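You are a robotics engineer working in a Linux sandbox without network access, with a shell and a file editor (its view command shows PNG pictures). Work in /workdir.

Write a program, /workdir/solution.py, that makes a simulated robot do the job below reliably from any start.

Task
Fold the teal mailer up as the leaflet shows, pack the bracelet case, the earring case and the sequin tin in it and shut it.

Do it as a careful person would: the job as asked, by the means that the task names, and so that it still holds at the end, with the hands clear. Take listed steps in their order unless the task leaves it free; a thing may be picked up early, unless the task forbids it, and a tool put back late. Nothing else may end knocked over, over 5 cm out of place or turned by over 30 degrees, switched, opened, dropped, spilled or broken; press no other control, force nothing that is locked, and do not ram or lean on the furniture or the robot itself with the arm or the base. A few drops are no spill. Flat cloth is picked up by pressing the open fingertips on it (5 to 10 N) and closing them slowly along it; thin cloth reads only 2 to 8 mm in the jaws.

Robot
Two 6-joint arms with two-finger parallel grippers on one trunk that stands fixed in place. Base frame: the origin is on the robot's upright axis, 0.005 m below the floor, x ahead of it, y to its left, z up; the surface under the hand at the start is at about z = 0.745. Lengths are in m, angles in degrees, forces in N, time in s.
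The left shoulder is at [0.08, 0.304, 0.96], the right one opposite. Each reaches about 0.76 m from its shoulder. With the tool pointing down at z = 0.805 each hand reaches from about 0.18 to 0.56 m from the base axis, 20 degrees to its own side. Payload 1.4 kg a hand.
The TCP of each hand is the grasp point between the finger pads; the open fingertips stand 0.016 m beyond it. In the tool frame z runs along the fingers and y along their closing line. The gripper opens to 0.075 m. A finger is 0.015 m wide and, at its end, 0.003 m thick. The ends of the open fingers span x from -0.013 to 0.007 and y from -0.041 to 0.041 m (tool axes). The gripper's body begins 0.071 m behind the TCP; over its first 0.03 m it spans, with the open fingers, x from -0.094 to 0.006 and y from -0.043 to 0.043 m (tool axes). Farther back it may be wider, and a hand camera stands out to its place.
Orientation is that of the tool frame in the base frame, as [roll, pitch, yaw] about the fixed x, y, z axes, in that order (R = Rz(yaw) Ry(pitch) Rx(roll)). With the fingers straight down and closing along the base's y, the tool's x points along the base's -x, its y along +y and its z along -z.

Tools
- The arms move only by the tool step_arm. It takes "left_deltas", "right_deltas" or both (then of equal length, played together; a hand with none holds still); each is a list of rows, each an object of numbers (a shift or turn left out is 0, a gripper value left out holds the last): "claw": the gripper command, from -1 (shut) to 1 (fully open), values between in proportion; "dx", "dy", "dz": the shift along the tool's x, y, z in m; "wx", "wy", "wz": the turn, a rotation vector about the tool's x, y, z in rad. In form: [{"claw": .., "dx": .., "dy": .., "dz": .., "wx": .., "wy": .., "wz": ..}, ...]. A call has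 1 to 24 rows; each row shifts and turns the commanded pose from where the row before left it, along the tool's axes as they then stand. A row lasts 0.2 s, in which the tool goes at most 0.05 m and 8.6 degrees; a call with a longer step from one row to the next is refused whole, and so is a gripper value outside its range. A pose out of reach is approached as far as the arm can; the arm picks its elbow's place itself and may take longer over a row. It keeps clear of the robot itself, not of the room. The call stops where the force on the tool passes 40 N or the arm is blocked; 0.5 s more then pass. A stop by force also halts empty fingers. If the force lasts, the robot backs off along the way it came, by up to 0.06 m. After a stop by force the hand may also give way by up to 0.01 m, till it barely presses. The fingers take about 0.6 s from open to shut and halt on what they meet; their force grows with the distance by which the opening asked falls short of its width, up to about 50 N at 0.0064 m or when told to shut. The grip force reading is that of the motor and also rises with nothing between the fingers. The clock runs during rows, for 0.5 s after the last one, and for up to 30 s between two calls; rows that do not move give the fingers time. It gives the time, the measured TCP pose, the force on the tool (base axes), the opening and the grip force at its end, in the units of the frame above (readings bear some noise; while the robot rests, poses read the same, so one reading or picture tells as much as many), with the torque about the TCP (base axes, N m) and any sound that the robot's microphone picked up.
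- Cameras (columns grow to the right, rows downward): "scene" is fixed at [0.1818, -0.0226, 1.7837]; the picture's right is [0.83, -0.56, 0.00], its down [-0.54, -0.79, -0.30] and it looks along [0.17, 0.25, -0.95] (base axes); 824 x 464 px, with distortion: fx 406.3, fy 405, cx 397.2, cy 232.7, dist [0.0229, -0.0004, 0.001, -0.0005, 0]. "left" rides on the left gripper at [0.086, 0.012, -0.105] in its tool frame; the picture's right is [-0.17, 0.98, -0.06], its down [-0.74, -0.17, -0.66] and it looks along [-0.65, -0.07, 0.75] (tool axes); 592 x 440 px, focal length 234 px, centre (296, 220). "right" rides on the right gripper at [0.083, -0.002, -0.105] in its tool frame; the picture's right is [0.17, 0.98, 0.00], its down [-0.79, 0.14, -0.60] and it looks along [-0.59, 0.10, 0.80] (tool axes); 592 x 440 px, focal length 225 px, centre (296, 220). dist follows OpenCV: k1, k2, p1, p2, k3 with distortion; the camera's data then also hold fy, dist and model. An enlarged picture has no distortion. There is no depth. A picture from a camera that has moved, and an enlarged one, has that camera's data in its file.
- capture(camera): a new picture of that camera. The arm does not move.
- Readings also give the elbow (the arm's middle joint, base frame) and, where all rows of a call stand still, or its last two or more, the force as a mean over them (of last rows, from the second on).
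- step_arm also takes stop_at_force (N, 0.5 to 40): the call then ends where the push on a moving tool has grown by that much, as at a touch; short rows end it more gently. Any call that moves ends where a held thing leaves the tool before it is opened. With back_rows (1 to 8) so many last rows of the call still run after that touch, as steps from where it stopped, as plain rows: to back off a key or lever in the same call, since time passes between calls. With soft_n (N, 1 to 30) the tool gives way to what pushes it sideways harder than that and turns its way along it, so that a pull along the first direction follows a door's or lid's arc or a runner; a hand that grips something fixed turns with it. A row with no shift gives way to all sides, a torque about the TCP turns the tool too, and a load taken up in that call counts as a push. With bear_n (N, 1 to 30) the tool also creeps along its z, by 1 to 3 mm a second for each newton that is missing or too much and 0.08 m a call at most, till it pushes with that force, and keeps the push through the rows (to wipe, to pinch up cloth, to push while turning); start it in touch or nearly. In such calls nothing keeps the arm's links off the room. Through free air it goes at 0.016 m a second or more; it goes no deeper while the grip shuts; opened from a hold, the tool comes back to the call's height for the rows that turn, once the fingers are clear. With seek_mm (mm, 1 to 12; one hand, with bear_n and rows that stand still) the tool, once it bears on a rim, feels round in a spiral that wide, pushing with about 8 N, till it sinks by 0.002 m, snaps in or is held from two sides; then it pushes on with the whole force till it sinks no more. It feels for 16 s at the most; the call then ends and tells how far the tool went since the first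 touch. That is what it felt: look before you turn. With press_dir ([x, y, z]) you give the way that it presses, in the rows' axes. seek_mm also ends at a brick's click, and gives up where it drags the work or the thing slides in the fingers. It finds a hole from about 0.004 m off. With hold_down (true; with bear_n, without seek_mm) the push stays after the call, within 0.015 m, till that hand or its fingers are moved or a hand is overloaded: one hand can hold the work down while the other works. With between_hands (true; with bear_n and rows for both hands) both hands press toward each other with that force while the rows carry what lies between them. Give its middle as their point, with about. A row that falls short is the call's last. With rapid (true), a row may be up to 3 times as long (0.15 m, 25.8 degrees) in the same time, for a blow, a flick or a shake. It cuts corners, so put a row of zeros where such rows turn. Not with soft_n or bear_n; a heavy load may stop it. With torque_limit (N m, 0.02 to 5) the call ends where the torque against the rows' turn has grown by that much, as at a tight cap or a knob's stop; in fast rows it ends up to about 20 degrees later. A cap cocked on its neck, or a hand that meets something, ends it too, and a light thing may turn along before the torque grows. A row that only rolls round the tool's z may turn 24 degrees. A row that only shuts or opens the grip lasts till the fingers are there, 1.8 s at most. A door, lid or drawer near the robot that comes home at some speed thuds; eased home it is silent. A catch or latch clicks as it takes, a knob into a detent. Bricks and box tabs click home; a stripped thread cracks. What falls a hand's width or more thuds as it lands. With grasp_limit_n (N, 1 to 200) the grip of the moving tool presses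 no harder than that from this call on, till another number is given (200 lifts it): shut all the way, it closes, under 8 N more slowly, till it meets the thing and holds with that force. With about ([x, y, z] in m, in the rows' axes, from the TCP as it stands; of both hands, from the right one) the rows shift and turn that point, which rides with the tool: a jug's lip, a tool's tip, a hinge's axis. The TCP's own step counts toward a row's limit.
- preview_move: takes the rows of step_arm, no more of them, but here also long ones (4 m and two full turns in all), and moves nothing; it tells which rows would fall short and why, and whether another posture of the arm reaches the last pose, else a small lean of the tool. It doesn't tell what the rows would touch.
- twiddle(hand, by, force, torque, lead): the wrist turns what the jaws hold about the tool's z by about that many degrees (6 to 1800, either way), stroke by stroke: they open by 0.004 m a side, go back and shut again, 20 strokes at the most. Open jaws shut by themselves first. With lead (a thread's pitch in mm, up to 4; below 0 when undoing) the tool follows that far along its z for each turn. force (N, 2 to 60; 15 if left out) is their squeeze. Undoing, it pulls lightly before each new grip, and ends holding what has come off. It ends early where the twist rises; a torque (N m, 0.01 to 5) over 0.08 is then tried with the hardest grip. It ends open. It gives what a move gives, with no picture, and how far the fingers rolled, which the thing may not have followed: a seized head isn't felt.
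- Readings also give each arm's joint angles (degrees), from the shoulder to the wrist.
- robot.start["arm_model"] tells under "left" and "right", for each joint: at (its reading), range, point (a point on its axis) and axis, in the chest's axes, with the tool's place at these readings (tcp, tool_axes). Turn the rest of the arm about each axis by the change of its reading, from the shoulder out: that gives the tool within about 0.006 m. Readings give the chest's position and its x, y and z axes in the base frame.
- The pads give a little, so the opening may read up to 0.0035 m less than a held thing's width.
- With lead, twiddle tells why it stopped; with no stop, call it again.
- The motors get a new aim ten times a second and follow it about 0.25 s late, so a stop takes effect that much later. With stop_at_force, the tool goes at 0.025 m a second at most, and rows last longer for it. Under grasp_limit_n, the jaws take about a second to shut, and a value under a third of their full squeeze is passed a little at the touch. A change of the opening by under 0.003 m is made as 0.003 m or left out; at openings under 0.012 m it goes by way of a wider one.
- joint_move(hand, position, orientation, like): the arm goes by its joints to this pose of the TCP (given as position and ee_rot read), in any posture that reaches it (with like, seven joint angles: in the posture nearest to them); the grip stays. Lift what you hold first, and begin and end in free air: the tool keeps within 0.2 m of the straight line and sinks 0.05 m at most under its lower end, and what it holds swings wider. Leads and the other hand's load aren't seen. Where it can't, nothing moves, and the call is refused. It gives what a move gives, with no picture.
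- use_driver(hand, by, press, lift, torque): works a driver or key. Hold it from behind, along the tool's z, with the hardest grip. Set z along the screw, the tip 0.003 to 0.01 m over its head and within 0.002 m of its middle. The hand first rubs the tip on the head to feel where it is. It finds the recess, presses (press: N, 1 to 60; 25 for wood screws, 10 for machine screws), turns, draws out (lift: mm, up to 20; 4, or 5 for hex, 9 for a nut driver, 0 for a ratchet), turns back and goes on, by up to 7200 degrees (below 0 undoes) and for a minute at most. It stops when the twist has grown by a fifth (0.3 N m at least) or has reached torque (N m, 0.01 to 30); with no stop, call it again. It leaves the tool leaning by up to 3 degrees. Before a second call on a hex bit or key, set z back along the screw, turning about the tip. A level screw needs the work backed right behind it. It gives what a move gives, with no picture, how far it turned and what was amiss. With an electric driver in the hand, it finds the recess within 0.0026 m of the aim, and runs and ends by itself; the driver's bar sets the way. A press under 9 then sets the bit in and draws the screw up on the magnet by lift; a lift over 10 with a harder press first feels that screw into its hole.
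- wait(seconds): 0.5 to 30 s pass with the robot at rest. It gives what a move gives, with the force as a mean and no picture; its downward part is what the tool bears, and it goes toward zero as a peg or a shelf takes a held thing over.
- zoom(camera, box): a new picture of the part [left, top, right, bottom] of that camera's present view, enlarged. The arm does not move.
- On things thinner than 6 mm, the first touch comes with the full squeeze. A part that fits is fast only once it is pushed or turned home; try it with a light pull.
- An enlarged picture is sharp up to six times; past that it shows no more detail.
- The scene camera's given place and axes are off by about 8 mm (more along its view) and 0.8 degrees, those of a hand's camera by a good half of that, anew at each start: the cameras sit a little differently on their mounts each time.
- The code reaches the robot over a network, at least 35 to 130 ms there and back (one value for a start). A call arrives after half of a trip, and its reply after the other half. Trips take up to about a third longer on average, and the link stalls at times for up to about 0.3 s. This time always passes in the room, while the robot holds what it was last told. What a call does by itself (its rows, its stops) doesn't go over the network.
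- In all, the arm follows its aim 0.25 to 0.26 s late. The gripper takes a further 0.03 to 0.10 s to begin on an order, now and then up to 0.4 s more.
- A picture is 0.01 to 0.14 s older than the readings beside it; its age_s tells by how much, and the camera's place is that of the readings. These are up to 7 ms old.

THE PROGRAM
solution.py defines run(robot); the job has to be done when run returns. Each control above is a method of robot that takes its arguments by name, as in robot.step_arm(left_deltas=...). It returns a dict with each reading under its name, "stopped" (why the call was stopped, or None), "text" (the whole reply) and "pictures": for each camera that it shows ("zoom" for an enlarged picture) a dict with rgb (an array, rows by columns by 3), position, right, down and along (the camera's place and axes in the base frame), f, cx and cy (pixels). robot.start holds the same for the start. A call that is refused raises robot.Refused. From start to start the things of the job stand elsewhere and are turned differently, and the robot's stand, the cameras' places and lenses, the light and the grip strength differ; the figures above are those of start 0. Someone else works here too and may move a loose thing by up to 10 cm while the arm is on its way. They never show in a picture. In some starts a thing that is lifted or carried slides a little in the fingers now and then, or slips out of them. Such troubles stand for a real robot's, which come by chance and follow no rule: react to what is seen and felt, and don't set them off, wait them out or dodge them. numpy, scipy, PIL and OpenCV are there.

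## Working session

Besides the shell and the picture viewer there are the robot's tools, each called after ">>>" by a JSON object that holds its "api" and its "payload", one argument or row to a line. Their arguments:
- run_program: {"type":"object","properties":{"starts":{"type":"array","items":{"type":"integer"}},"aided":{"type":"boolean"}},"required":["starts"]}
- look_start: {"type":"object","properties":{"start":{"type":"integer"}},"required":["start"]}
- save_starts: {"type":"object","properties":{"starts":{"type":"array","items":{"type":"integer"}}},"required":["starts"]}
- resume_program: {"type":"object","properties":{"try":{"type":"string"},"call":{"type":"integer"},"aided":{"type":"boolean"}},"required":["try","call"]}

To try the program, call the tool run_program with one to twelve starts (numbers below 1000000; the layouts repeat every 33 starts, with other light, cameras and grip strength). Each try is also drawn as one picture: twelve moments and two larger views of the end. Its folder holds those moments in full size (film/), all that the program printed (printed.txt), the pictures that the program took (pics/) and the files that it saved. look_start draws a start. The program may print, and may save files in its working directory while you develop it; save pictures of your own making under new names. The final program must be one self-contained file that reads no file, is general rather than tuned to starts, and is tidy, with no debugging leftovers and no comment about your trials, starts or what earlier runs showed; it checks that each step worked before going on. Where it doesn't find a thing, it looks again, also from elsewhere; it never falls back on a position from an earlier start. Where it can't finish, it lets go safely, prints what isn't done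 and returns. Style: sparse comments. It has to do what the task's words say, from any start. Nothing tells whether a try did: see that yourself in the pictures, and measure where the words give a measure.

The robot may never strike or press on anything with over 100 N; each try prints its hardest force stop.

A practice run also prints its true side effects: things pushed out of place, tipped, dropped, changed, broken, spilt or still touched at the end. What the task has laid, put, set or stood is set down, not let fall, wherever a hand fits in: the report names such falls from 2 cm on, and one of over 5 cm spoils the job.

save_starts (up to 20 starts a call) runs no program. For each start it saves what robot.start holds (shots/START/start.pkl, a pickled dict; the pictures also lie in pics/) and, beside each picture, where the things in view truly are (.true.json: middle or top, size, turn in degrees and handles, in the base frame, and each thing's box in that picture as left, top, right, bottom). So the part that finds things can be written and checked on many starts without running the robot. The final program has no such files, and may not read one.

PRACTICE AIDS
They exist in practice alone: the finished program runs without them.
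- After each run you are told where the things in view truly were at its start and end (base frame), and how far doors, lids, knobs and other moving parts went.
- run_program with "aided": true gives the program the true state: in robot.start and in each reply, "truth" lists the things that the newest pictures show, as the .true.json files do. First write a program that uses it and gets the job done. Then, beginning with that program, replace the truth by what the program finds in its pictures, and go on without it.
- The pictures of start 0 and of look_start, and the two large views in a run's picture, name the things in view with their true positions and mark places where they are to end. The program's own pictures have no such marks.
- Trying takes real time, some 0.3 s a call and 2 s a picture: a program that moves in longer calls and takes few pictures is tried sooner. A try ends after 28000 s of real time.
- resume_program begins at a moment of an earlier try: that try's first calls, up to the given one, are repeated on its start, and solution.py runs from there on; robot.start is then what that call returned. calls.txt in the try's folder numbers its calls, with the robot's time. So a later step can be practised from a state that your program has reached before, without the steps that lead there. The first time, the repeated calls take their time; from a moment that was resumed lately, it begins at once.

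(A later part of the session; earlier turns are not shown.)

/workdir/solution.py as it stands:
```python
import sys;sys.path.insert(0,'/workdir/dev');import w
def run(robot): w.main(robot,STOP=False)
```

```bash
cd /workdir && sed -n 1,400p src/e_job.py
```

```text
# --------------------------------------------------------------------- job

SIDEWAYS = (380, 180, 5)
# Views of the blank for calibration: roll, lean ahead and aside, distance ahead, height.
OUTLOOKS = [(-80, -10, 0, 0, 100), (-30, -30, 20, 40, 130), (0, 0, 0, -20, 85), (30, -25, -20, 80, 120),
            (80, -15, 0, 0, 100)]
# Poses and openings in which a hand holds the left outer wall down.
HOLDS = [(frame(attitude(180, -28), (-135, -14, 2)), 70), (frame(attitude(0, -5, -3), (-148, 26, 2)), 50),
         (frame(attitude(180, -25), (-146, 31, 2)), 38)]
FRONT_HOLDS = [(-52, 180, -18), (-52, 180, -30)]
# Each thing's place in the mailer, and the hand's camera side, tilt to the front and range of leans there.
SLOTS = {
    "bracelet case": (-27, 25, 0, 20, (12, 20)),
    "earring case": (53, 16, 0, 20, (-5, 24)),
    "sequin tin": (-24, -21, 270, 0, (20, 22)),
}
SPARE = 22
TUCKED = 120


class Job(Planner):
    def __init__(self, robot):
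        super().__init__(robot)
        self.surveyed, self.locked, self.packed = False, set(), set()
        self.packer = self.stance = None

    def survey(self):
        """Find the blank, then use its known outline to learn how the arms and cameras truly stand."""
        views = [self.scene_view(doubt=(10, 0.8))]
        try:
            self.box = self.find_blank(views[0])
        finally:
            self.map_room(views)
        sightings = []
        for arm in (self.left, self.right):
            self.park(self.other(arm))
            aim = carry(self.box, [40 + 40 * arm.sign, 0, 0])
            for roll, ahead, aside, distance, height in OUTLOOKS:
                points = [(distance - short, 0, height) for short in range(0, 500, 20)]
                poses = frame(turn(Z, arm.bearing(aim)), aim) @ frame(attitude(180 + roll, ahead, aside), points)
                self.travel(arm, poses[np.argmax(np.minimum(arm.ease(poses), 3))], OPEN)
                fit = Fit([self.hand_view(arm, (10, 3))], self.box, self.angles, 1.5 * FLAT)
                if fit.matched > 60 and fit.share > 0.6:
                    sightings.append((arm, arm.q, invert(fit.box) @ fit.cameras[0]))
            views.append(self.scene_view(doubt=(10, 0.8)))
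        self.park(self.right)
        views.append(self.scene_view(doubt=(10, 0.8)))
        if np.any(apart(self.box, self.find_blank(views[-1])) > [10, 3]):
            raise Trouble("the mailer has moved")
        self.calibrate(sightings)
        close = self.scene_view(carry(self.box, SKIN), (10, 0.8))
        fit = Fit([close], self.box, self.angles, FLAT)
        change = self.box @ invert(fit.box) @ fit.cameras[0] @ invert(close.pose)
        self.scene_error = change @ self.scene_error
        for view in views:
            view.pose = change @ view.pose
        self.map_room(views)
        self.surveyed = True

    def find_blank(self, view):
        rough = find_mailer(view, self.box, self.angles, range(-180, 180, 4))
        if rough is None:
            raise Trouble("the mailer is not in sight")
        return Fit([view], rough, self.angles, FLAT).box

    def map_room(self, views):
        for name in THINGS:
            self.note_thing(name, views)
        self.room = Room(views, self.box, self.things)
        self.right_limit = min([-300] + [pose[1, 3] - 130 for pose in self.things.values()])

    def calibrate(self, sightings):
        """Fit each joint's offset, each hand camera's seat and the blank's pose to the sightings."""
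        if min(sum(arm is seer for seer, _, _ in sightings) for arm in self.arms.values()) < 3:
            raise Trouble("the hand cameras do not see the mailer well enough")
        box, eyes = self.box, {arm: arm.eye for arm in self.arms.values()}
        doubt = np.r_[25, 25, 12, 3, ([0.85] * 4 + [2.3] * 2 + [3] * 3 + [0.3] * 3) * 2]

        def misfit(state):
            self.box = box @ level(*state[:2], state[3], state[2])
            for (arm, eye), own in zip(eyes.items(), state[4:].reshape(2, 12)):
                arm.offset, arm.eye = own[:6].copy(), eye @ nudge(own[6:])
            errors = [invert(arm.tip(q)) @ self.box @ camera @ invert(arm.eye) for arm, q, camera in sightings]
            return np.concatenate([np.r_[error[:3, 3] / 0.7, np.degrees(rotvec(error[:3, :3])) / 0.2]
                                   for error in errors] + [state / doubt])

        misfit(least_squares(misfit, 0 * doubt, x_scale=doubt, loss="soft_l1").x)

    def note_thing(self, name, views, support=BOARD):
        error, pose = min((find_thing(view, name, self.box[2, 3] - HALF_CARD + support) for view in views),
                          key=lambda found: found[0])
        if error < 4.5:
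            self.things[name] = pose
        return error < 4.5

    def lift_flap(self, side, flap, places, roll, home=None):
        """Start a flat flap: press down inside its hinge and outside its edge, squeeze, and roll inward."""
        _, hinge, outward, outline = PANELS.get(flap) or PANELS["right " + flap]
        self.side = side
        before = self.angle(flap)
        width = (max(np.array(outline) @ outward[:2]) - hinge) * cos(before)
        inset = min(10, 72.5 - width)

        def pose(camera, along, height, lean, gap=width + inset):
            point = (hinge - inset) * outward + along * np.cross(Z, outward) + height * Z
            return straddle(point, attitude(heading(outward) + camera, *(-lean * outward[:2])), gap, outward)

        def plan(arm, camera, along, roll):
            return {arm: [pose(camera, along, *key) for key in ((2, -2.5), (45, -2.5), (2, roll - 2))]}

        variants = [(short / 2, side, arm, camera, along, roll - short)
                    for arm, camera, along, short in product(self.arms.values(), (90, -90), places, (0, 7, 14))]
        arm, camera, along, roll = self.station(plan, variants, home or place_of(self.box))
        pose = partial(pose, camera, along)
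        self.approach((arm, pose(45, -2.5, OPEN), OPEN))
        self.steer(self.path(arm).line(pose(9, -2.5, OPEN), 10), within=1, tries=4)
        self.play(self.path(arm).line(pose(2, -2.5, OPEN), 3).stay().stay(4, force=-26 * Z))
        path = self.path(arm).line(pose(2, 1.5), rows=8, gap=width)
        for lean in np.arange(7.5, roll, 7):
            path.line(pose(2, lean), 30)
        path.stay(2).line(pose(2, lean - 18), rows=3).line(pose(2, lean - 18, OPEN), rows=2, gap=OPEN, force=-8 * Z)
        with suppress(Slipped):
            self.play(path, grasp_limit_n=13)
        self.play(self.path(arm).line(pose(10, 0, OPEN), rows=5, gap=OPEN, relax=True).shift(z=55), grasp_limit_n=200)
        self.expect(12, **{flap: max(before, 15)})
        self.look(arm)

    def on_wall(self, wall, u, angle, lean, tilt, reach):
        """A pose with the shut fingertips on the outside of the front or back wall."""
        way = PANELS[wall][2][1]
        outside = np.interp(angle, [100, 150], [4, 1.5]) + max(0, 10 * sin(67 - angle))
        point = self.spot(wall, u, way * (61.5 + np.interp(angle, [84, 110], [reach, 50])), outside, **{wall: angle})
        return frame(turn(X, -way * lean) @ attitude(0, tilt), point)

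    def crease(self, arm, wall, pose, goal=156):
        """Press a wall far down over the floor, and let it rise slowly so that it stays upright."""
        way = PANELS[wall][2][1]
        for count in range(14):
            _, v, z = carry(invert(self.box), arm.tip()[:3, 3])
            angle, force = heading([way * v - 61.5, z]), 14 + min(0.6 * count, 4)
            if count and angle > goal - 2:
                break
            self.play(self.path(arm).line(pose(np.clip(angle + 3, 143, goal)), rows=5,
                                          force=-force * (0.15 * way * Y + Z)))
        path = self.path(arm).line(pose(148), rows=5, force=(0, -way, -3))
        for angle in (135, 120, 108, 98, 90, 83, 76, 68):
            path.line(pose(angle), rows=3, relax=True)
        self.play(path.shift(0, 40 * way, 40))
        self.expect(8, **{wall: 88})
        self.expect(15, **{f"{side} {wall} ear": -25 for side in SIGN})

    def raise_back(self):
        """Lift the lid by its tuck flap, work the fingertips down under it, and push the back wall over."""
        hook = turn(X, -40) @ attitude(0, 15)
        hold = frame(turn(X, 48) @ attitude(0), (30, -40, 2))

        def under_tuck(wall):
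            bend = min(wall, 11 + 0.43 * (wall - 11))
            lid, tuck = max(0.8 * bend, 11 + (0.8 * bend - 11) / 0.43), self.angle("tuck") + 0.27 * bend
            point = self.spot("tuck", 30, 283.5, 4 + max(0, 15 * sin(60 - wall - lid - tuck)),
                              back=wall, lid=lid, tuck=tuck)
            return frame(hook, np.maximum(point, [-np.inf, -np.inf, 3.5]))

        def pose(angle):
            return self.on_wall("back", 30, angle, np.interp(angle, [88, 140], [40, 28]), 12, 62)

        def plan(arm):
            return {arm: [moved(under_tuck(0), 0, 36, 40), *map(under_tuck, (0, 46)), *map(pose, (84, 156))],
                    self.other(arm): [hold, moved(hold, z=70)]}

        arm, = self.station(plan, [(0, side, arm) for side, arm in self.arms.items()], SIDEWAYS)
        holder = self.other(arm)
        flat = self.angle("back") < 60
        first = moved(under_tuck(0), 0, 36, 40) if flat else moved(pose(self.angle("back")), y=35)
        self.approach((arm, first, NARROW), (holder, moved(hold, z=70), 8))
        self.press_on(holder, hold, 14)
        if flat:
            self.steer(self.path(arm).line(moved(under_tuck(0), 0, 33, 1), 10), within=1, tries=3)
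            self.steer(self.path(arm).line(under_tuck(0), 5))
            self.follow(arm, map(under_tuck, (2, 4, 7, 10, 14, 19, 25, 32, 39, 46)), rows=1, step=12)
            self.follow(arm, [frame(hook, self.spot("lid", 30, v, 4, back=wall, lid=lid)) for v, wall, lid in
                              ((251, 52, 28), (221, 58, 24), (191, 64, 20), (161, 70, 16), (141, 76, 14))], step=10)
            self.steer(self.path(arm).stay())
        self.follow(arm, map(pose, np.linspace(84, 137, 7)))
        self.crease(arm, "back", pose)
        self.expect(10, lid=-8)
        self.lift_off(holder)
        self.look(holder, unsure=["back"])

    def raise_front(self):
        def pose(angle):
            return self.on_wall("front", -22, angle, np.interp(angle, [80, 140], [38, 30]), 5, 53)

        def plan(arm, hold, _):
            return {arm: [moved(pose(30), 0, -25, 40), moved(pose(30), y=-15), pose(90), pose(156)],
                    self.other(arm): [hold, moved(hold, z=60)]}

        variants = [(0, side, arm, *hold) for side, arm, hold in product(SIGN, self.arms.values(), HOLDS[1:])]
        arm, hold, gap = self.station(plan, variants)
        holder = self.other(arm)
        self.approach((arm, moved(pose(self.angle("front")), 0, -25, 40), NARROW), (holder, moved(hold, z=60), gap))
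        self.press_on(holder, hold, 22)
        begin = self.angle("front")
        self.steer(self.path(arm).line(moved(pose(begin), y=-15), 10), within=1, tries=3)
        self.follow(arm, map(pose, np.linspace(begin + 3, 137, int((137 - begin) / 9))))
        self.crease(arm, "front", pose)
        self.lift_off(holder, 50)
        self.look(arm, unsure=["front"])

    def fold_ear(self, side, end):
        """Turn an ear in, with the other hand holding the far outer wall down."""
        arm = self.arms[side]
        holder = self.other(arm)

        def entry(pose, skew):
            begin = self.angle(end + "_ear")
            return moved(pose(begin, 16), 50, 0, 80) if end == "back" else pose(begin, None, 60, skew)

        def plan(hold, _, pose, skew):
            keys = [pose(angle) for angle in np.linspace(self.angle(end + "_ear") + skew, 160, 6)]
            return {arm: [entry(pose, skew), *keys], holder: [hold, moved(hold, z=60)]}

        variants = [(0, side, *hold, self.on_back_ear, 0) for hold in HOLDS[:2]]
        if end == "front":
            variants = [((skew + lean - 15) / 16, side, *hold, partial(self.on_front_ear, lean), skew)
                        for hold, lean, skew in product(HOLDS[:2], (15, 30), (0, 14, 28, 40))]
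        hold, gap, pose, skew = self.station(plan, variants)
        self.approach((arm, entry(pose, skew), NARROW if end == "back" else 45), (holder, moved(hold, z=60), gap))
        self.press_on(holder, hold, 22)
        self.push_back_ear(arm) if end == "back" else self.turn_front_ear(arm, pose, skew)
        self.expect(12, **{end + "_ear": 84})
        self.lift_off(holder, 50)
        self.look(arm, unsure=[end + "_ear"])

    def on_back_ear(self, angle, outside=0):
        marks = [0, 30, 55, 78, 95, 115, 160]
        stance = [np.interp(angle, marks, values) for values in (
            [-90, -92, -95, -75, -40, -18, -5], [40, 40, 36, 27, 25, 25, 25], [-8, -16, -28, -36, -32, -25, -24])]
        wall = np.interp(angle, [0, 40], [self.angle("back"), 83])
        return frame(attitude(*stance), self.spot("back_ear", 140.3, 75.5, 6 + outside, back_ear=angle, back=wall))

    def push_back_ear(self, arm):
        pose, begin = self.on_back_ear, self.angle("back_ear")
        self.steer(self.path(arm).line(pose(begin, 16), 12))
        self.follow(arm, map(pose, [*np.linspace(begin + 5, 158, int((158 - begin) / 15)), 158]))
        path = self.path(arm)
        for angle in (140, 125, 110, 98, 88, 78, 65):
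            path.line(pose(angle), rows=2, relax=True)
        self.play(path.shift(40, -30, 80))

    def on_front_ear(self, lean, angle, wall=84, above=0, skew=0):
        wall = wall or self.angle("front")
        return frame(turn(X, 90 - wall) @ turn(Z, angle + skew) @ attitude(180, -lean),
                     self.spot("front_ear", 133.3, -96.5 - above, front_ear=angle, front=wall))

    def turn_front_ear(self, arm, pose, skew):
        begin = self.angle("front_ear")
        self.steer(self.path(arm).line(pose(begin, None, 35, skew)))
        self.steer(self.path(arm).line(pose(begin, None, 0, skew), 10))
        self.clamp(self.path(arm).stay(gap=16).line(pose(begin + skew, None), rows=4, gap=0), 15)
        for angles in np.split(np.linspace(begin + skew, 160, 19)[1:], 3):
            path = self.path(arm)
            for angle in angles:
                path.line(pose(angle))
            self.steer(path, tries=1)
        path = self.path(arm)
        for angle in np.linspace(160, 90, 14):
            path.line(pose(angle, 85), relax=True)
        self.play(path.stay(3, gap=30))
        self.play(self.path(arm).line(pose(90, 85, 55)), grasp_limit_n=200)

    def on_inner(self, outer, inner, slope, reach, outside=0):
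        """The pose in which the jaws hold the inner wall by its faces."""
        return frame(turn(Y, 90 - slope) @ self.stance,
                     self.spot("inner", 168 + reach, -14, outside, outer=outer, top=0, inner=inner))

    def astride(self, outer, bend, lean):
        """The pose and opening with one finger on the outer wall and one on the inner wall."""
        top = np.interp(bend, [80, 150, 165, 180], [45, 85, 85, 62])
        point = self.spot("inner", 212, -18, 1.5, outer=90, top=top, inner=bend - top)
        gap = (100.5 - point[0]) / cos(lean)
        pose = straddle(point, turn(Y, lean) @ self.stance, gap, X)
        return about(98.2 * X, turn(Y, 90 - outer)) @ pose, gap

    def fold_side(self, side):
        """Raise a side wall and roll its inner wall over the ears till the tabs click into the floor."""
        arm = self.arms[side]
        holder = self.other(arm)

        def plan(way, tilt):
            self.stance = attitude(270, 0, -tilt)
            grip = self.on_inner(0, 20, 50, 46)
            return {arm: [self.on_ear(80), backed(grip, 60), grip, self.on_inner(97, 7, 104, 46), self.on_top(10, 106),
                          self.astride(45, 95, 7)[0], self.astride(90, 150, -6)[0]],
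                    holder: self.front_keys(*way)}

        way, tilt = self.station(plan, [(abs(tilt - 20) / 12, side, way, tilt)
                                        for way, tilt in product(FRONT_HOLDS, (10, 20, 32))])
        self.stance = attitude(270, 0, -tilt)
        flat = self.angle("outer") < 30
        first = backed(self.on_ear(self.angle("back")) if flat else self.astride(45, 95, 7)[0], 60)
        self.approach((arm, first, 24), (holder, self.over_front(*way), 32))
        self.take_front(holder, *way)
        self.play(self.path(holder).stay(3, force=-16 * Z))
        if flat:
            self.square_back(arm)
            self.raise_side(arm)
            self.crease_top(arm)
        self.lock_side(arm, holder)

    def on_ear(self, wall):
        return frame(self.stance, self.spot("back_ear", 138, 98, back=wall))

    def square_back(self, arm):
        """Pull the back wall upright by its ear, which has to fit under the side wall's top."""
        self.steer(self.path(arm).line(self.on_ear(self.angle("back")), 10))
        self.clamp(self.path(arm), 20)
        self.play(self.path(arm).line(self.on_ear(91), rows=6, force=(0, -1, -3)).stay(3))
        self.play(self.path(arm).unload().jaws(20).back(50), grasp_limit_n=200)
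        self.expect(5, back=86)

    def on_top(self, outer, top, reach=2.5):
        return frame(turn(Y, 90 - outer - top) @ self.stance, self.spot("top", 161.2 + reach, -14, outer=outer, top=top))

    def raise_side(self, arm):
        inner = self.angle("inner") + self.angle("top")
        reach = np.interp(inner, [12, 28], [54, 42])
        slack = (62 - reach) * sin(50 - inner)
        around = self.on_inner(self.angle("outer"), inner, 50, reach, slack / 2 - 2)
        self.travel(arm, placed(self.axes, backed(around, 50)), 24)
        self.steer(self.path(arm).line(backed(around, 28), 12), within=1.5, tries=3)
        self.steer(self.path(arm).line(around, 7))
        self.clamp(self.path(arm).stay(gap=slack + 2).line(self.on_inner(8, 42, 50, reach), rows=5, gap=0), 20)
        for outer in np.linspace(18, 97, 8):
            slope = np.interp(outer, [8, 40, 97], [50, 75, 104])
            self.follow(arm, [self.on_inner(outer, slope - outer, slope, reach)])
        path = self.path(arm)
        for outer in (85, 70, 55, 45):
            path.line(self.on_inner(outer, 15, outer + 15, reach), relax=True)
        self.play(path.stay(2, gap=28), grasp_limit_n=200)
        self.expect(10, outer=43, inner=15)
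        self.look(arm)

    def crease_top(self, arm):
        """Clamp the inner wall together with the narrow top, so that only the top's outer crease can bend."""
        begin = self.angle("outer"), 10
        self.steer(self.path(arm).line(self.on_top(*begin, 12), 8), within=2)
        self.steer(self.path(arm).line(self.on_top(*begin), 4), within=1, tries=3)
        self.clamp(self.path(arm), 200)
        self.follow(arm, [self.on_top(*angles) for angles in np.linspace(begin, (10, 106), 7)[1:]])
        path = self.path(arm)
        for angles in np.linspace((10, 106), (50, 55), 5)[1:]:
            path.line(self.on_top(*angles), rows=2, relax=True)
        self.play(path.stay(2, gap=24).line(self.on_top(50, 55, 90)).shift(40))
        self.expect(10, outer=45, top=55, inner=10)

    def on_side(self, lean, height):
        return frame(turn(Y, -lean) @ self.stance, (95.5, -18, height))

    def lock_side(self, arm, holder):
        pose, gap = self.astride(self.angle("outer") - 6, 95, 7)
        self.travel(arm, placed(self.axes, backed(pose, 50)), gap + 6)
        self.look(arm)
        begin = self.angle("outer")
        pose, gap = self.astride(begin - 6, 95, 7)
        self.steer(self.path(arm).line(backed(pose, 20)))
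        self.play(self.path(arm).line(pose, 7))
        for outer in np.linspace(begin + 8, 90, 4):
            pose, gap = self.astride(outer, 90, np.interp(outer, [begin, 90], [9, 18]))
            self.follow(arm, [pose], gap=gap)
        self.clicked = False
        path = self.path(arm)
        for bend in (105, 120, 135, 150, 160, 170, 180):
            pose, gap = self.astride(90, bend, np.interp(bend, [90, 150, 180], [18, -6, 0]))
            path.line(pose, rows=2, gap=gap - 2, force=-3 * sin(bend) * Z)
        self.play(path.stay(3, gap=0), grasp_limit_n=35)
        path = self.path(holder).unload().stay(3, gap=max(holder.gap, 35))
        self.play(path.shift(z=105 - path.pose[2, 3]))
        self.expect(12, outer=90, top=76, inner=103)
        self.park(holder)
        if not self.clicked:
            self.play(self.path(arm).stay(2, gap=15, relax=True).line(self.on_side(0, 48), rows=4).stay(2))
            self.play(self.path(arm).jaws(0))
        for lean in (6, 12, 18, 24):
            if not self.clicked:
                self.play(self.path(arm).line(self.on_side(lean, 47), rows=4, force=-12 * Z).stay(2))
        self.play(self.path(arm).unload().stay(4, gap=40).line(moved(self.on_side(0, 95), x=-4)), grasp_limit_n=200)
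        self.doubt[:3] = 12, 12, 5
        if self.clicked:
            self.locked.add(self.side)
            self.fix(front=89.5, back=89.5, front_ear=89.6, back_ear=89.6, outer=89.7, top=77, inner=102.3)
        else:
            self.expect(10, outer=52, top=48, inner=68)
        self.look(arm, unsure=[] if self.clicked else ["outer", "inner"])

    def seek(self, name):
        """Look for a thing from above, and then with the hands' cameras from several places."""
        self.stand_clear()
```

```bash
cd /workdir && sed -n 400,730p src/e_job.py; cat src/b_model.py
```

```text
        self.stand_clear()
        near = self.things.get(name, self.box)[:3, 3]
        if self.note_thing(name, [self.scene_view(near + 170 * COMPASS)]) or self.note_thing(name, [self.scene_view()]):
            return
        for x, y in sorted(product((330, 470), range(-300, 401, 175)), key=lambda place: length(place - near[:2])):
            arm = self.left if y > 0 else self.right
            point = np.array([x, y, self.box[2, 3] + 200])
            self.park(self.other(arm))
            with suppress(Trouble):
                self.travel(arm, frame(turn(Z, arm.bearing(point)) @ attitude(180, -15), point))
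                if self.note_thing(name, [self.hand_view(arm)]):
                    return
        raise Trouble(f"the {name} is not in sight")

    def lies_inside(self, name):
        return np.all(np.abs(carry(invert(self.box), self.things[name][:3, 3])[:2]) < [90, 60])

    def grasp(self, arm, name):
        """The best way to grip a thing where it lies: its cost, the pose in the thing's axes, and the lean."""
        _, width, period, _ = THINGS[name]
        span = SLOTS[name][-1]
        yaws, leans = (values.ravel() for values in np.meshgrid(range(0, 360, period), range(-40, 41, 4)))
        grips = frame(turn(Z, yaws) @ turn(Y, leans) @ attitude(0), np.outer(2.5 + 7 * np.abs(sin(leans)), Z))
        poses = self.things[name] @ grips
        near = [carry(pose, rim(other)) for other, pose in self.things.items() if other != name]
        tall = self.room.fixed[self.room.fixed[:, 2] > self.box[2, 3] + 15]
        obstacles = cKDTree(np.vstack([*near, tall, carry(self.box, skin(self.angles))]))
        room = clearance(obstacles, arm.balls(arm.inverse(poses), width + SPARE), RADII).min(-1)
        cost = (lack(arm.ease(poses), 3) + lack(arm.ease(moved(poses, z=70)), 3) / 20 + lack(room, 8) / 2
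                + (leans - np.clip(leans, *span)) ** 2 / 20 + np.abs(leans - 15) / 50)
        best = cost.argmin()
        return cost[best], grips[best], leans[best]

    def slot(self, name, lean):
        """The hand's pose when a thing, gripped at that lean, touches the mailer's floor."""
        long, width, *_ = THINGS[name]
        u, v, camera, tilt, span = SLOTS[name]
        slant = abs(lean - np.clip(lean, *span))
        height = 4.5 + width / 2 * sin(tilt) + min(long / 2 * sin(slant), 8)
        return frame(turn(X, tilt) @ turn(Z, camera) @ attitude(0, np.clip(lean, *span)), (u, v, height))

    def pack(self, name):
        """Put a thing in its place. The hand that packs the first thing packs them all."""
        def plan(arm):
            slot = self.slot(name, self.grasp(arm, name)[2])
            return {arm: [slot, moved(slot, z=60)]}

        def cost(arm):
            return sum(self.grasp(arm, thing)[0] for thing in self.things) if not self.packed else 0

        self.seek(name)
        if not self.lies_inside(name):
            arms = [self.packer] if self.packer and self.packed else self.arms.values()
            least = min(map(cost, arms))
            self.packer, = self.station(plan, [(cost(arm) - least, arm.name, arm) for arm in arms])
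            self.bring(self.packer, name)
            self.look(self.packer)
            self.stand_clear(self.packer)
            area = np.vstack([pose[:3, 3] + 170 * COMPASS for pose in (self.box, self.things[name])])
            if self.note_thing(name, [self.scene_view(area)]) and not self.lies_inside(name):
                raise Trouble(f"the {name} is not in the mailer")
        self.packed.add(name)
        del self.things[name]
        self.room.set_out(self.things)

    def bring(self, arm, name):
        pose, lean = self.pick_up(arm, name)
        slot = self.slot(name, lean)
        try:
            self.play(Path(arm).line(moved(pose, z=70), 12))
            self.travel(arm, placed(self.axes, moved(slot, z=85)), bulk=25)
            self.confirm(arm)
            self.check_grip(arm, name)
            self.set_down(arm, name, placed(self.axes, slot))
        except Trouble:
            if arm.gap == 0:
                self.check_grip(arm, name)
                self.play(Path(arm).shift(z=max(0, pose[2, 3] + 85 - arm.tip()[2, 3])))
                self.travel(arm, moved(pose, z=70), bulk=25)
                self.set_down(arm, name, pose)
            raise

    def pick_up(self, arm, name):
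        """Grip a thing, feeling with the fingertips whether it lies on the board or on the table."""
        self.park(self.other(arm))
        self.travel(arm, moved(self.things[name] @ self.grasp(arm, name)[1], z=70), THINGS[name][1] + SPARE)
        if not self.note_thing(name, [self.hand_view(arm)]):
            raise Trouble(f"the {name} is not in sight")
        _, grip, lean = self.grasp(arm, name)
        pose = self.things[name] @ grip
        self.travel(arm, moved(pose, z=60))
        self.steer(Path(arm).line(moved(pose, z=25), 12), within=1.5, tries=3)
        view = self.hand_view(arm)

        def over_thing(support):
            if not self.note_thing(name, [view], support) or length((self.things[name] - pose)[:2, 3]) > 15:
                raise Trouble(f"the {name} has moved")
            return frame(pose[:3, :3], carry(self.things[name], grip[:3, 3]))

        pose = over_thing(BOARD)
        self.play(Path(arm).line(moved(pose, z=20)).line(moved(pose, z=-BOARD - 3), 4).stay(3, force=-3 * Z))
        above = (arm.tip() - pose)[2, 3]
        if above > 7:
            raise Trouble(f"the fingers do not get round the {name}")
        if above < -7:
            pose = over_thing(0)
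        self.steer(Path(arm).line(pose, rows=3, force=0 * Z), within=2)
        self.play(Path(arm).jaws(0).stay(2), grasp_limit_n=12)
        self.check_grip(arm, name)
        return pose, lean

    def check_grip(self, arm, name):
        if abs(self.opening(arm) - THINGS[name][1]) > 6:
            raise Trouble(f"the {name} is not in the jaws")

    def set_down(self, arm, name, pose):
        self.steer(Path(arm).line(moved(pose, z=70)), within=1.5)
        self.steer(Path(arm).line(moved(pose, z=20), 10), within=1.5)
        self.play(Path(arm).line(pose, 4).stay(2))
        self.play(Path(arm).jaws(THINGS[name][1] + 8))
        self.play(Path(arm).back(14, step=5).shift(z=75, step=12), grasp_limit_n=200)

    def on_wing(self, angle):
        """The pose in which the jaws hold a wing by its faces; they close askew on a flat one."""
        tilt = self.angle("back") + self.angle("lid") - 90
        return frame(turn(X, tilt) @ turn(Z, -max(angle, 24)) @ attitude(0, 50), self.spot("wing", 123, 196, wing=angle))

    def astride_wing(self, angle, outside=0):
        """The pose and opening with one finger on a wing and one behind the lid."""
        outside += np.interp(angle, [0, 90, 160], [9, 5.5, 2.7])
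        lid = self.angle("lid") + np.interp(angle, [40, 65, 100], [0, 5, 2])
        gap = 40 * sin(angle) - outside * cos(angle) + HALF_CARD + np.interp(angle, [30, 80, 105, 135], [0, 12, 12, 0])
        gap = max(gap, NARROW)
        stance = turn(X, lid + np.interp(angle, [20, 70], [16, 3])) @ attitude(180, 42)
        return straddle(self.spot("wing", 127.3, 179.5, outside, wing=angle, lid=lid), stance, gap, Y), gap

    def fold_wing(self, side):
        """Turn a wing forward and pinch it onto the lid, while the other hand holds the front wall."""
        arm = self.arms[side]
        holder = self.other(arm)

        def plan(way):
            grips = [backed(self.on_wing(0), 50), self.on_wing(0), self.on_wing(80)]
            return {arm: grips + [self.beside_wing(40), *(self.astride_wing(angle)[0] for angle in (40, 110, 178))],
                    holder: self.front_keys(*way)}

        way, = self.station(plan, [(0, side, way) for way in FRONT_HOLDS])
        flat = self.angle("wing") < 30
        first = backed(self.on_wing(self.angle("wing")), 50) if flat else self.beside_wing(self.angle("wing"))
        self.approach((arm, first, 40), (holder, self.over_front(*way), 32))
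        self.take_front(holder, *way)
        self.play(self.path(holder).stay(3, force=-16 * Z))
        if flat:
            self.turn_wing(arm)
        self.pinch_wing(arm)
        self.leave_front(holder, *way)
        self.look(arm, unsure=["wing"])

    def turn_wing(self, arm):
        self.steer(self.path(arm).line(self.on_wing(self.angle("wing")), 10))
        self.clamp(self.path(arm).stay(gap=16).line(self.on_wing(24), rows=4, gap=0), 20)
        self.follow(arm, map(self.on_wing, (42, 60, 78)))
        path = self.path(arm).line(self.on_wing(60), rows=4, relax=True).line(self.on_wing(40), rows=4)
        self.play(path.jaws(24).back(50), grasp_limit_n=200)
        self.expect(10, wing=38)

    def beside_wing(self, angle):
        return moved(self.astride_wing(angle, 14)[0], x=30)

    def pinch_wing(self, arm):
        gap = self.astride_wing(self.angle("wing"), 14)[1]
        self.travel(arm, placed(self.axes, self.beside_wing(self.angle("wing"))), gap)
        self.look(arm)
        begin = self.angle("wing")
        pose, gap = self.astride_wing(begin, 14)
        self.steer(self.path(arm).line(pose, 12, gap=gap))
        for angles in np.split(np.linspace(begin, 178, 13)[1:], 6):
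            path = self.path(arm)
            for angle in angles:
                pose, gap = self.astride_wing(angle)
                path.line(pose, gap=gap, force=-1.5 * (sin(angle) * X + max(0, cos(angle)) * Y))
            self.steer(path, tries=1, grasp_limit_n=30)
        path = self.path(arm).jaws(0).stay(2)
        for angle in np.linspace(178, 70, 12)[1:]:
            pose, gap = self.astride_wing(angle)
            path.line(pose, rows=2, gap=gap, relax=True)
        self.play(path.shift(50))
        self.play(self.path(arm).shift(0, -60, 20), grasp_limit_n=200)
        self.expect(10, wing=92)

    def fold_tuck(self):
        """Tip the tuck flap forward in the throat of the open jaws. It stays springy, which holds the lid shut."""
        def throat(angle, above=0, ahead=0):
            begin = min(self.angle("tuck"), 50)
            lid, lean = np.interp(angle, [begin, 70], [self.angle("lid"), -10]), np.interp(angle, [begin, 60], [8, 21])
            point = self.spot("tuck", 45, 300, tuck=angle, lid=lid) - (2 + ahead) * Y
            return backed(straddle(point, turn(X, lean) @ attitude(0), OPEN, Y), above - 87)

        def plan(arm):
            over = throat(20, 38, 25)
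            return {arm: [moved(over, x=150), over, throat(115), throat(50, 97)]}

        arm, = self.station(plan, [(0, side, arm) for side, arm in self.arms.items()])
        self.approach((arm, moved(throat(self.angle("tuck"), 38, 25), x=150), OPEN))
        begin = self.angle("tuck")
        self.steer(self.path(arm).line(throat(begin, 38, 25)).line(throat(begin, 10, 3), 10))
        path = self.path(arm)
        for angle in np.linspace(begin + 20, 118, 7):
            path.line(throat(angle), rows=4, force=(0, 0.5, -4))
        for angle in np.linspace(118, 50, 8)[1:]:
            path.line(throat(angle), rows=2, relax=True)
        self.play(path.line(throat(50, 97)))
        self.expect(12, tuck=52)
        self.look(arm)

    def astride_tuck(self, lid, tuck=TUCKED, outside=0):
        """The pose and opening with one finger on the tuck flap and one behind the lid."""
        point = self.spot("tuck", 20, 289, 1.5 + outside, tuck=tuck, lid=lid)
        hinge = self.spot("lid", 20, 243.9, HALF_CARD, lid=lid) - point
        lean = turn(X, max(18, lid + tuck / 2 - 92))
        _, jaws, up = lean.T
        normal = turn(X, self.angle("back") + lid) @ Z
        gap = max(hinge @ jaws, hinge @ normal / (jaws @ normal) if hinge @ up > 0 else 0)
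        gap += np.interp(tuck, [100, TUCKED], [14, 0])
        return straddle(point, lean @ attitude(0), gap, Y), gap

    def on_lid(self, lid, lean, gap):
        """The pose with the rear fingertip on the lid."""
        return straddle(self.spot("lid", 20, 200, HALF_CARD, lid=lid), turn(X, lean) @ attitude(0), gap, -Y)

    def shut(self):
        """Swing the lid down with the tuck flap pinched in, let the flap out behind the front wall, and press."""
        inside = self.angle("lid") > 60 and self.angle("tuck") > 80

        def entry():
            if inside:
                return moved(self.on_lid(self.angle("lid"), 0, 68), z=40), 68
            return self.astride_tuck(self.angle("lid"), self.angle("tuck"), 18)

        def plan(arm):
            return {arm: [entry()[0], *(self.astride_tuck(lid)[0] for lid in (5, 40, 70)), self.on_lid(90, 0, 68)]}

        arm, = self.station(plan, [(0, side, arm) for side, arm in self.arms.items()])
        self.approach((arm, *entry()))
        pose, gap = entry()
        self.steer(self.path(arm).line(pose, gap=gap), within=1.5)
        if not inside:
            self.tuck_in(arm)
        self.play(self.path(arm).line(self.on_lid(90, 0, 68), rows=8).stay(4, force=-9 * Z).stay(2))
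        self.play(self.path(arm).unload().back(12, rows=8).shift(z=80))
        self.expect(10, lid=89, tuck=88)
        self.look(arm, unsure=["lid"])

    def tuck_in(self, arm):
        begin = self.angle("lid"), self.angle("tuck")
        pinched = np.clip(50, begin[0], begin[0] + 12), TUCKED
        for angles in np.vstack([np.linspace(begin, pinched, 5)[1:], np.linspace(pinched, (70, TUCKED), 8)[1:]]):
            pose, gap = self.astride_tuck(*angles)
            self.steer(self.path(arm).line(pose, rows=3, gap=gap, force=-3 * Z), tries=1, gain=0.5)
        path = self.path(arm)
        for lid, lean, gap in ((70, 30, gap), (70, 22, gap), (71, 14, gap + 4), (73, 7, gap + 10), (76, 0, 68)):
            path.line(self.on_lid(lid, lean, gap), rows=3, gap=gap)
        self.play(path)

    def steps(self):
        """Each step's name, its work, the test that it is done, and the hinges that it turns."""
        def folding(name, hinge, angle, work, *arguments):
            return name, partial(work, *arguments), lambda: self.angles[hinge] >= angle, [hinge]

        yield "find the mailer", self.survey, lambda: self.surveyed, []
        yield folding("start the front wall", "front", 20, self.lift_flap, "right", "front", (-35, 35), 52)
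        for side in SIGN:
            yield folding(f"start the {side} wall", side + " inner", 14, self.lift_flap, side, "inner", (0,), 52)
        yield folding("start the tuck flap", "tuck", 14, self.lift_flap, "right", "tuck", (-25, 25), 38, SIDEWAYS)
        yield folding("raise the back wall", "back", 80, self.raise_back)
        yield folding("raise the front wall", "front", 80, self.raise_front)
        for side, end in product(("right", "left"), ("back", "front")):
            yield folding(f"turn the {side} {end} ear in", f"{side} {end} ear", 70, self.fold_ear, side, end)
        for side in ("right", "left"):
            yield (f"lock the {side} wall", partial(self.fold_side, side), lambda side=side: side in self.locked,
                   [side + " outer", side + " inner"])
        for name in THINGS:
            yield f"pack the {name}", partial(self.pack, name), lambda name=name: name in self.packed, []
        for side in ("right", "left"):
            yield folding(f"fold the {side} wing", side + " wing", 84, self.fold_wing, side)
        yield folding("fold the tuck flap", "tuck", 42, self.fold_tuck)
        yield folding("shut the lid", "lid", 83, self.shut)

    def let_go(self):
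        """Open the jaws a little, draw the hands back and park them."""
        for arm in self.arms.values():
            with suppress(Trouble):
                gap = np.clip(self.opening(arm) + 12, arm.gap, OPEN)
                self.play(Path(arm).unload().jaws(gap), grasp_limit_n=200)
                if length((arm.tip() - self.rest(arm))[:3, 3]) > 50:
                    self.play(Path(arm).back(25, step=8).shift(z=50))
        for arm in self.arms.values():
            with suppress(Trouble):
                self.park(arm)

    def recover(self, hinges):
        self.let_go()
        if self.surveyed:
            self.doubt = np.maximum(self.doubt, 2.5 * self.drift)
            with suppress(Trouble):
                self.look(unsure=hinges, around=130)

    def attempt(self, name, work, done, hinges):
        for _ in range(5):
            if done():
                break
            try:
                work()
            except Trouble as trouble:
                print(f"While trying to {name}: {trouble}.")
                self.recover(hinges)
        return done()


def run(robot):
    job = Job(robot)
    steps = list(job.steps())
    while steps and job.attempt(*steps[0]):
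        steps.pop(0)
    job.let_go()
    print("Not done: " + ", ".join(name for name, *_ in steps) + "." if steps else "The mailer is packed and shut.")


# ------------------------------------------------------------------ mailer
# Its axes: u to its right, v toward the lid, z up; the origin lies in the middle of the floor's card.

HALF_CARD = 1.3


def mirrored(half):
    return half + [(-u, v) for u, v in reversed(half)]


def cut_panels():
    """Each panel of the blank: its parent, its hinge's place and outward way, and its outline in mm."""
    panels = {
        "floor": (None, 0, X, mirrored([(98.2, -61.5), (98.2, 61.5)])),
        "front": ("floor", 61.5, -Y, mirrored([(4, -114.8), (9, -119.5), (10.3, -124.5), (95.3, -124.5),
                                               (95.3, -61.5)])),
        "back": ("floor", 61.5, Y, mirrored([(95.3, 61.5), (95.3, 124.5)])),
        "lid": ("back", 124.5, Y, mirrored([(87.3, 124.5), (87.3, 243.9)])),
        "tuck": ("lid", 243.9, Y, mirrored([(82.5, 243.9), (82.5, 276), (81.3, 284), (77, 291.5),
                                            (69, 297.7), (59, 300)])),
    }
    ear = [(95.3, 65), (149, 65), (153, 69), (153, 107), (128.5, 120.5), (95.3, 122.5)]
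    wing = [(87.3, 127), (96, 128.5), (105, 133), (113, 139), (123, 149.5), (141, 177.5), (141, 218),
            (87.3, 236.5)]
    for side, sign in (("left", -1), ("right", 1)):
        for name, parent, place, outline in (
                ("front ear", "front", 95.3, [(u, -v) for u, v in reversed(ear)]),
                ("back ear", "back", 95.3, ear),
                ("wing", "lid", 87.3, wing),
                ("outer", "floor", 98.2, [(98.2, -62.8), (161.2, -62.8), (161.2, 62.8), (98.2, 62.8)]),
                ("top", side + " outer", 161.2, [(161.2, -59), (168, -59), (168, 59), (161.2, 59)]),
                ("inner", side + " top", 168, [(168, -58.7), (230, -56), (230, 56), (168, 58.7)])):
            panels[f"{side} {name}"] = (parent, place, sign * X, [(sign * u, v) for u, v in outline][::sign])
    return panels


PANELS = cut_panels()
NAMES = list(PANELS)
HINGES = NAMES[1:]
OUTLINES = [np.pad(np.array(outline, float), ((0, 0), (0, 1))) for *_, outline in PANELS.values()]


def draw_blank():
    """A map of the flat blank that gives each panel's index, at two cells a mm."""
    cells = np.full((1280, 1280), -1, np.int16)
    for index, outline in enumerate(OUTLINES):
        cv2.fillPoly(cells, [np.int32(2 * outline[:, :2] + 640.5)], index)
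    return cells


BLANK = draw_blank()


def panel_at(points):
    cells = np.clip(2 * points[..., :2] + 640.5, 0, 1279).astype(int)
    return BLANK[cells[..., 1], cells[..., 0]]


def trace_edges(spacing=5):
    """Points along the panels' outlines, their outward directions and their panels."""
    points, outward, owners = [], [], []
    for index, outline in enumerate(OUTLINES):
        for a, b in zip(outline, np.roll(outline, -1, 0)):
            count = int(length(b - a) / spacing)
            points += [a + (b - a) * (i + 0.5) / count for i in range(count)]
            outward += [np.cross(unit(b - a), Z)] * count
            owners += [index] * count
    return np.array(points), np.array(outward), np.array(owners)


def lineage(name):
    return [name] + lineage(PANELS[name][0]) if name else []


EDGE, EDGE_OUT, EDGE_PANEL = trace_edges()
EDGE_NEIGHBOUR = panel_at(EDGE + EDGE_OUT)
HANGS_ON = np.array([[hinge in lineage(name) for hinge in HINGES] for name in NAMES])
SKIN = np.vstack([(EDGE - EDGE_OUT)[::4], np.mgrid[-220:221:20, -115:300:20, :1].reshape(3, -1).T])
SKIN = SKIN[panel_at(SKIN) >= 0]


def fold(angles):
    """The pose of each panel in the mailer's axes for these hinge angles."""
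    poses = {}
    for name, (parent, place, outward, _) in PANELS.items():
        hinge = about(place * outward, turn(np.cross(outward, Z), angles.get(name, 0.0)))
        poses[name] = poses[parent] @ hinge if parent else np.eye(4)
    return np.array(list(poses.values()))


def each(matrices, vectors):
    return (matrices[:, :3, :3] @ vectors[..., None])[..., 0]


def skin(angles):
    """Points all over the folded card."""
    poses = fold(angles)[panel_at(SKIN)]
    return each(poses, SKIN) + poses[:, :3, 3]


def cast(panels, origin, rays):
    """How far each ray goes till it meets a panel."""
    starts = each(panels.swapaxes(1, 2), origin - panels[:, :3, 3])[:, None]
    ways = rays @ panels[:, :3, :3]
    distance = -starts[..., 2] / (ways[..., 2] + 1e-9)
    met = panel_at(starts + distance[..., None] * ways) == np.arange(len(panels))[:, None]
    return np.where(met & (distance > 0), distance, np.inf).min(0)
```

```bash
cd /workdir && cat dev/go.sh; ls dev; cat dev/harness.py 2>/dev/null | head -150
```

```text
#!/bin/bash
echo "import sys;sys.path.insert(0,'/workdir/dev');import w
def run(robot): w.main(robot,$1)" > /workdir/solution.py
__pycache__
a.png
all.sh
an2.py
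an3.py
an4.py
an5.py
an6.py
an7.py
an8.py
b.png
cal.pkl
clear.py
col.py
d.sh
dd.sh
devkit.py
dry.py
e1.py
e2.py
e3.py
e4.py
ed.py
f1.py
f2.py
f3.py
f4.py
geo.py
go.sh
kin.py
l.sh
last.sh
lay.pkl
lib.py
lib0.py
lib1.py
m0.png
m1.png
m2.png
mont.py
off.py
rect.png
rect.py
s.py
s_move.py
summ.py
t1.py
t2.py
t3.py
t4.py
t5.py
top.py
tr.sh
tv.py
v2.py
vis.py
vt.py
w.py
win.sh
x0.py
x1.py
```

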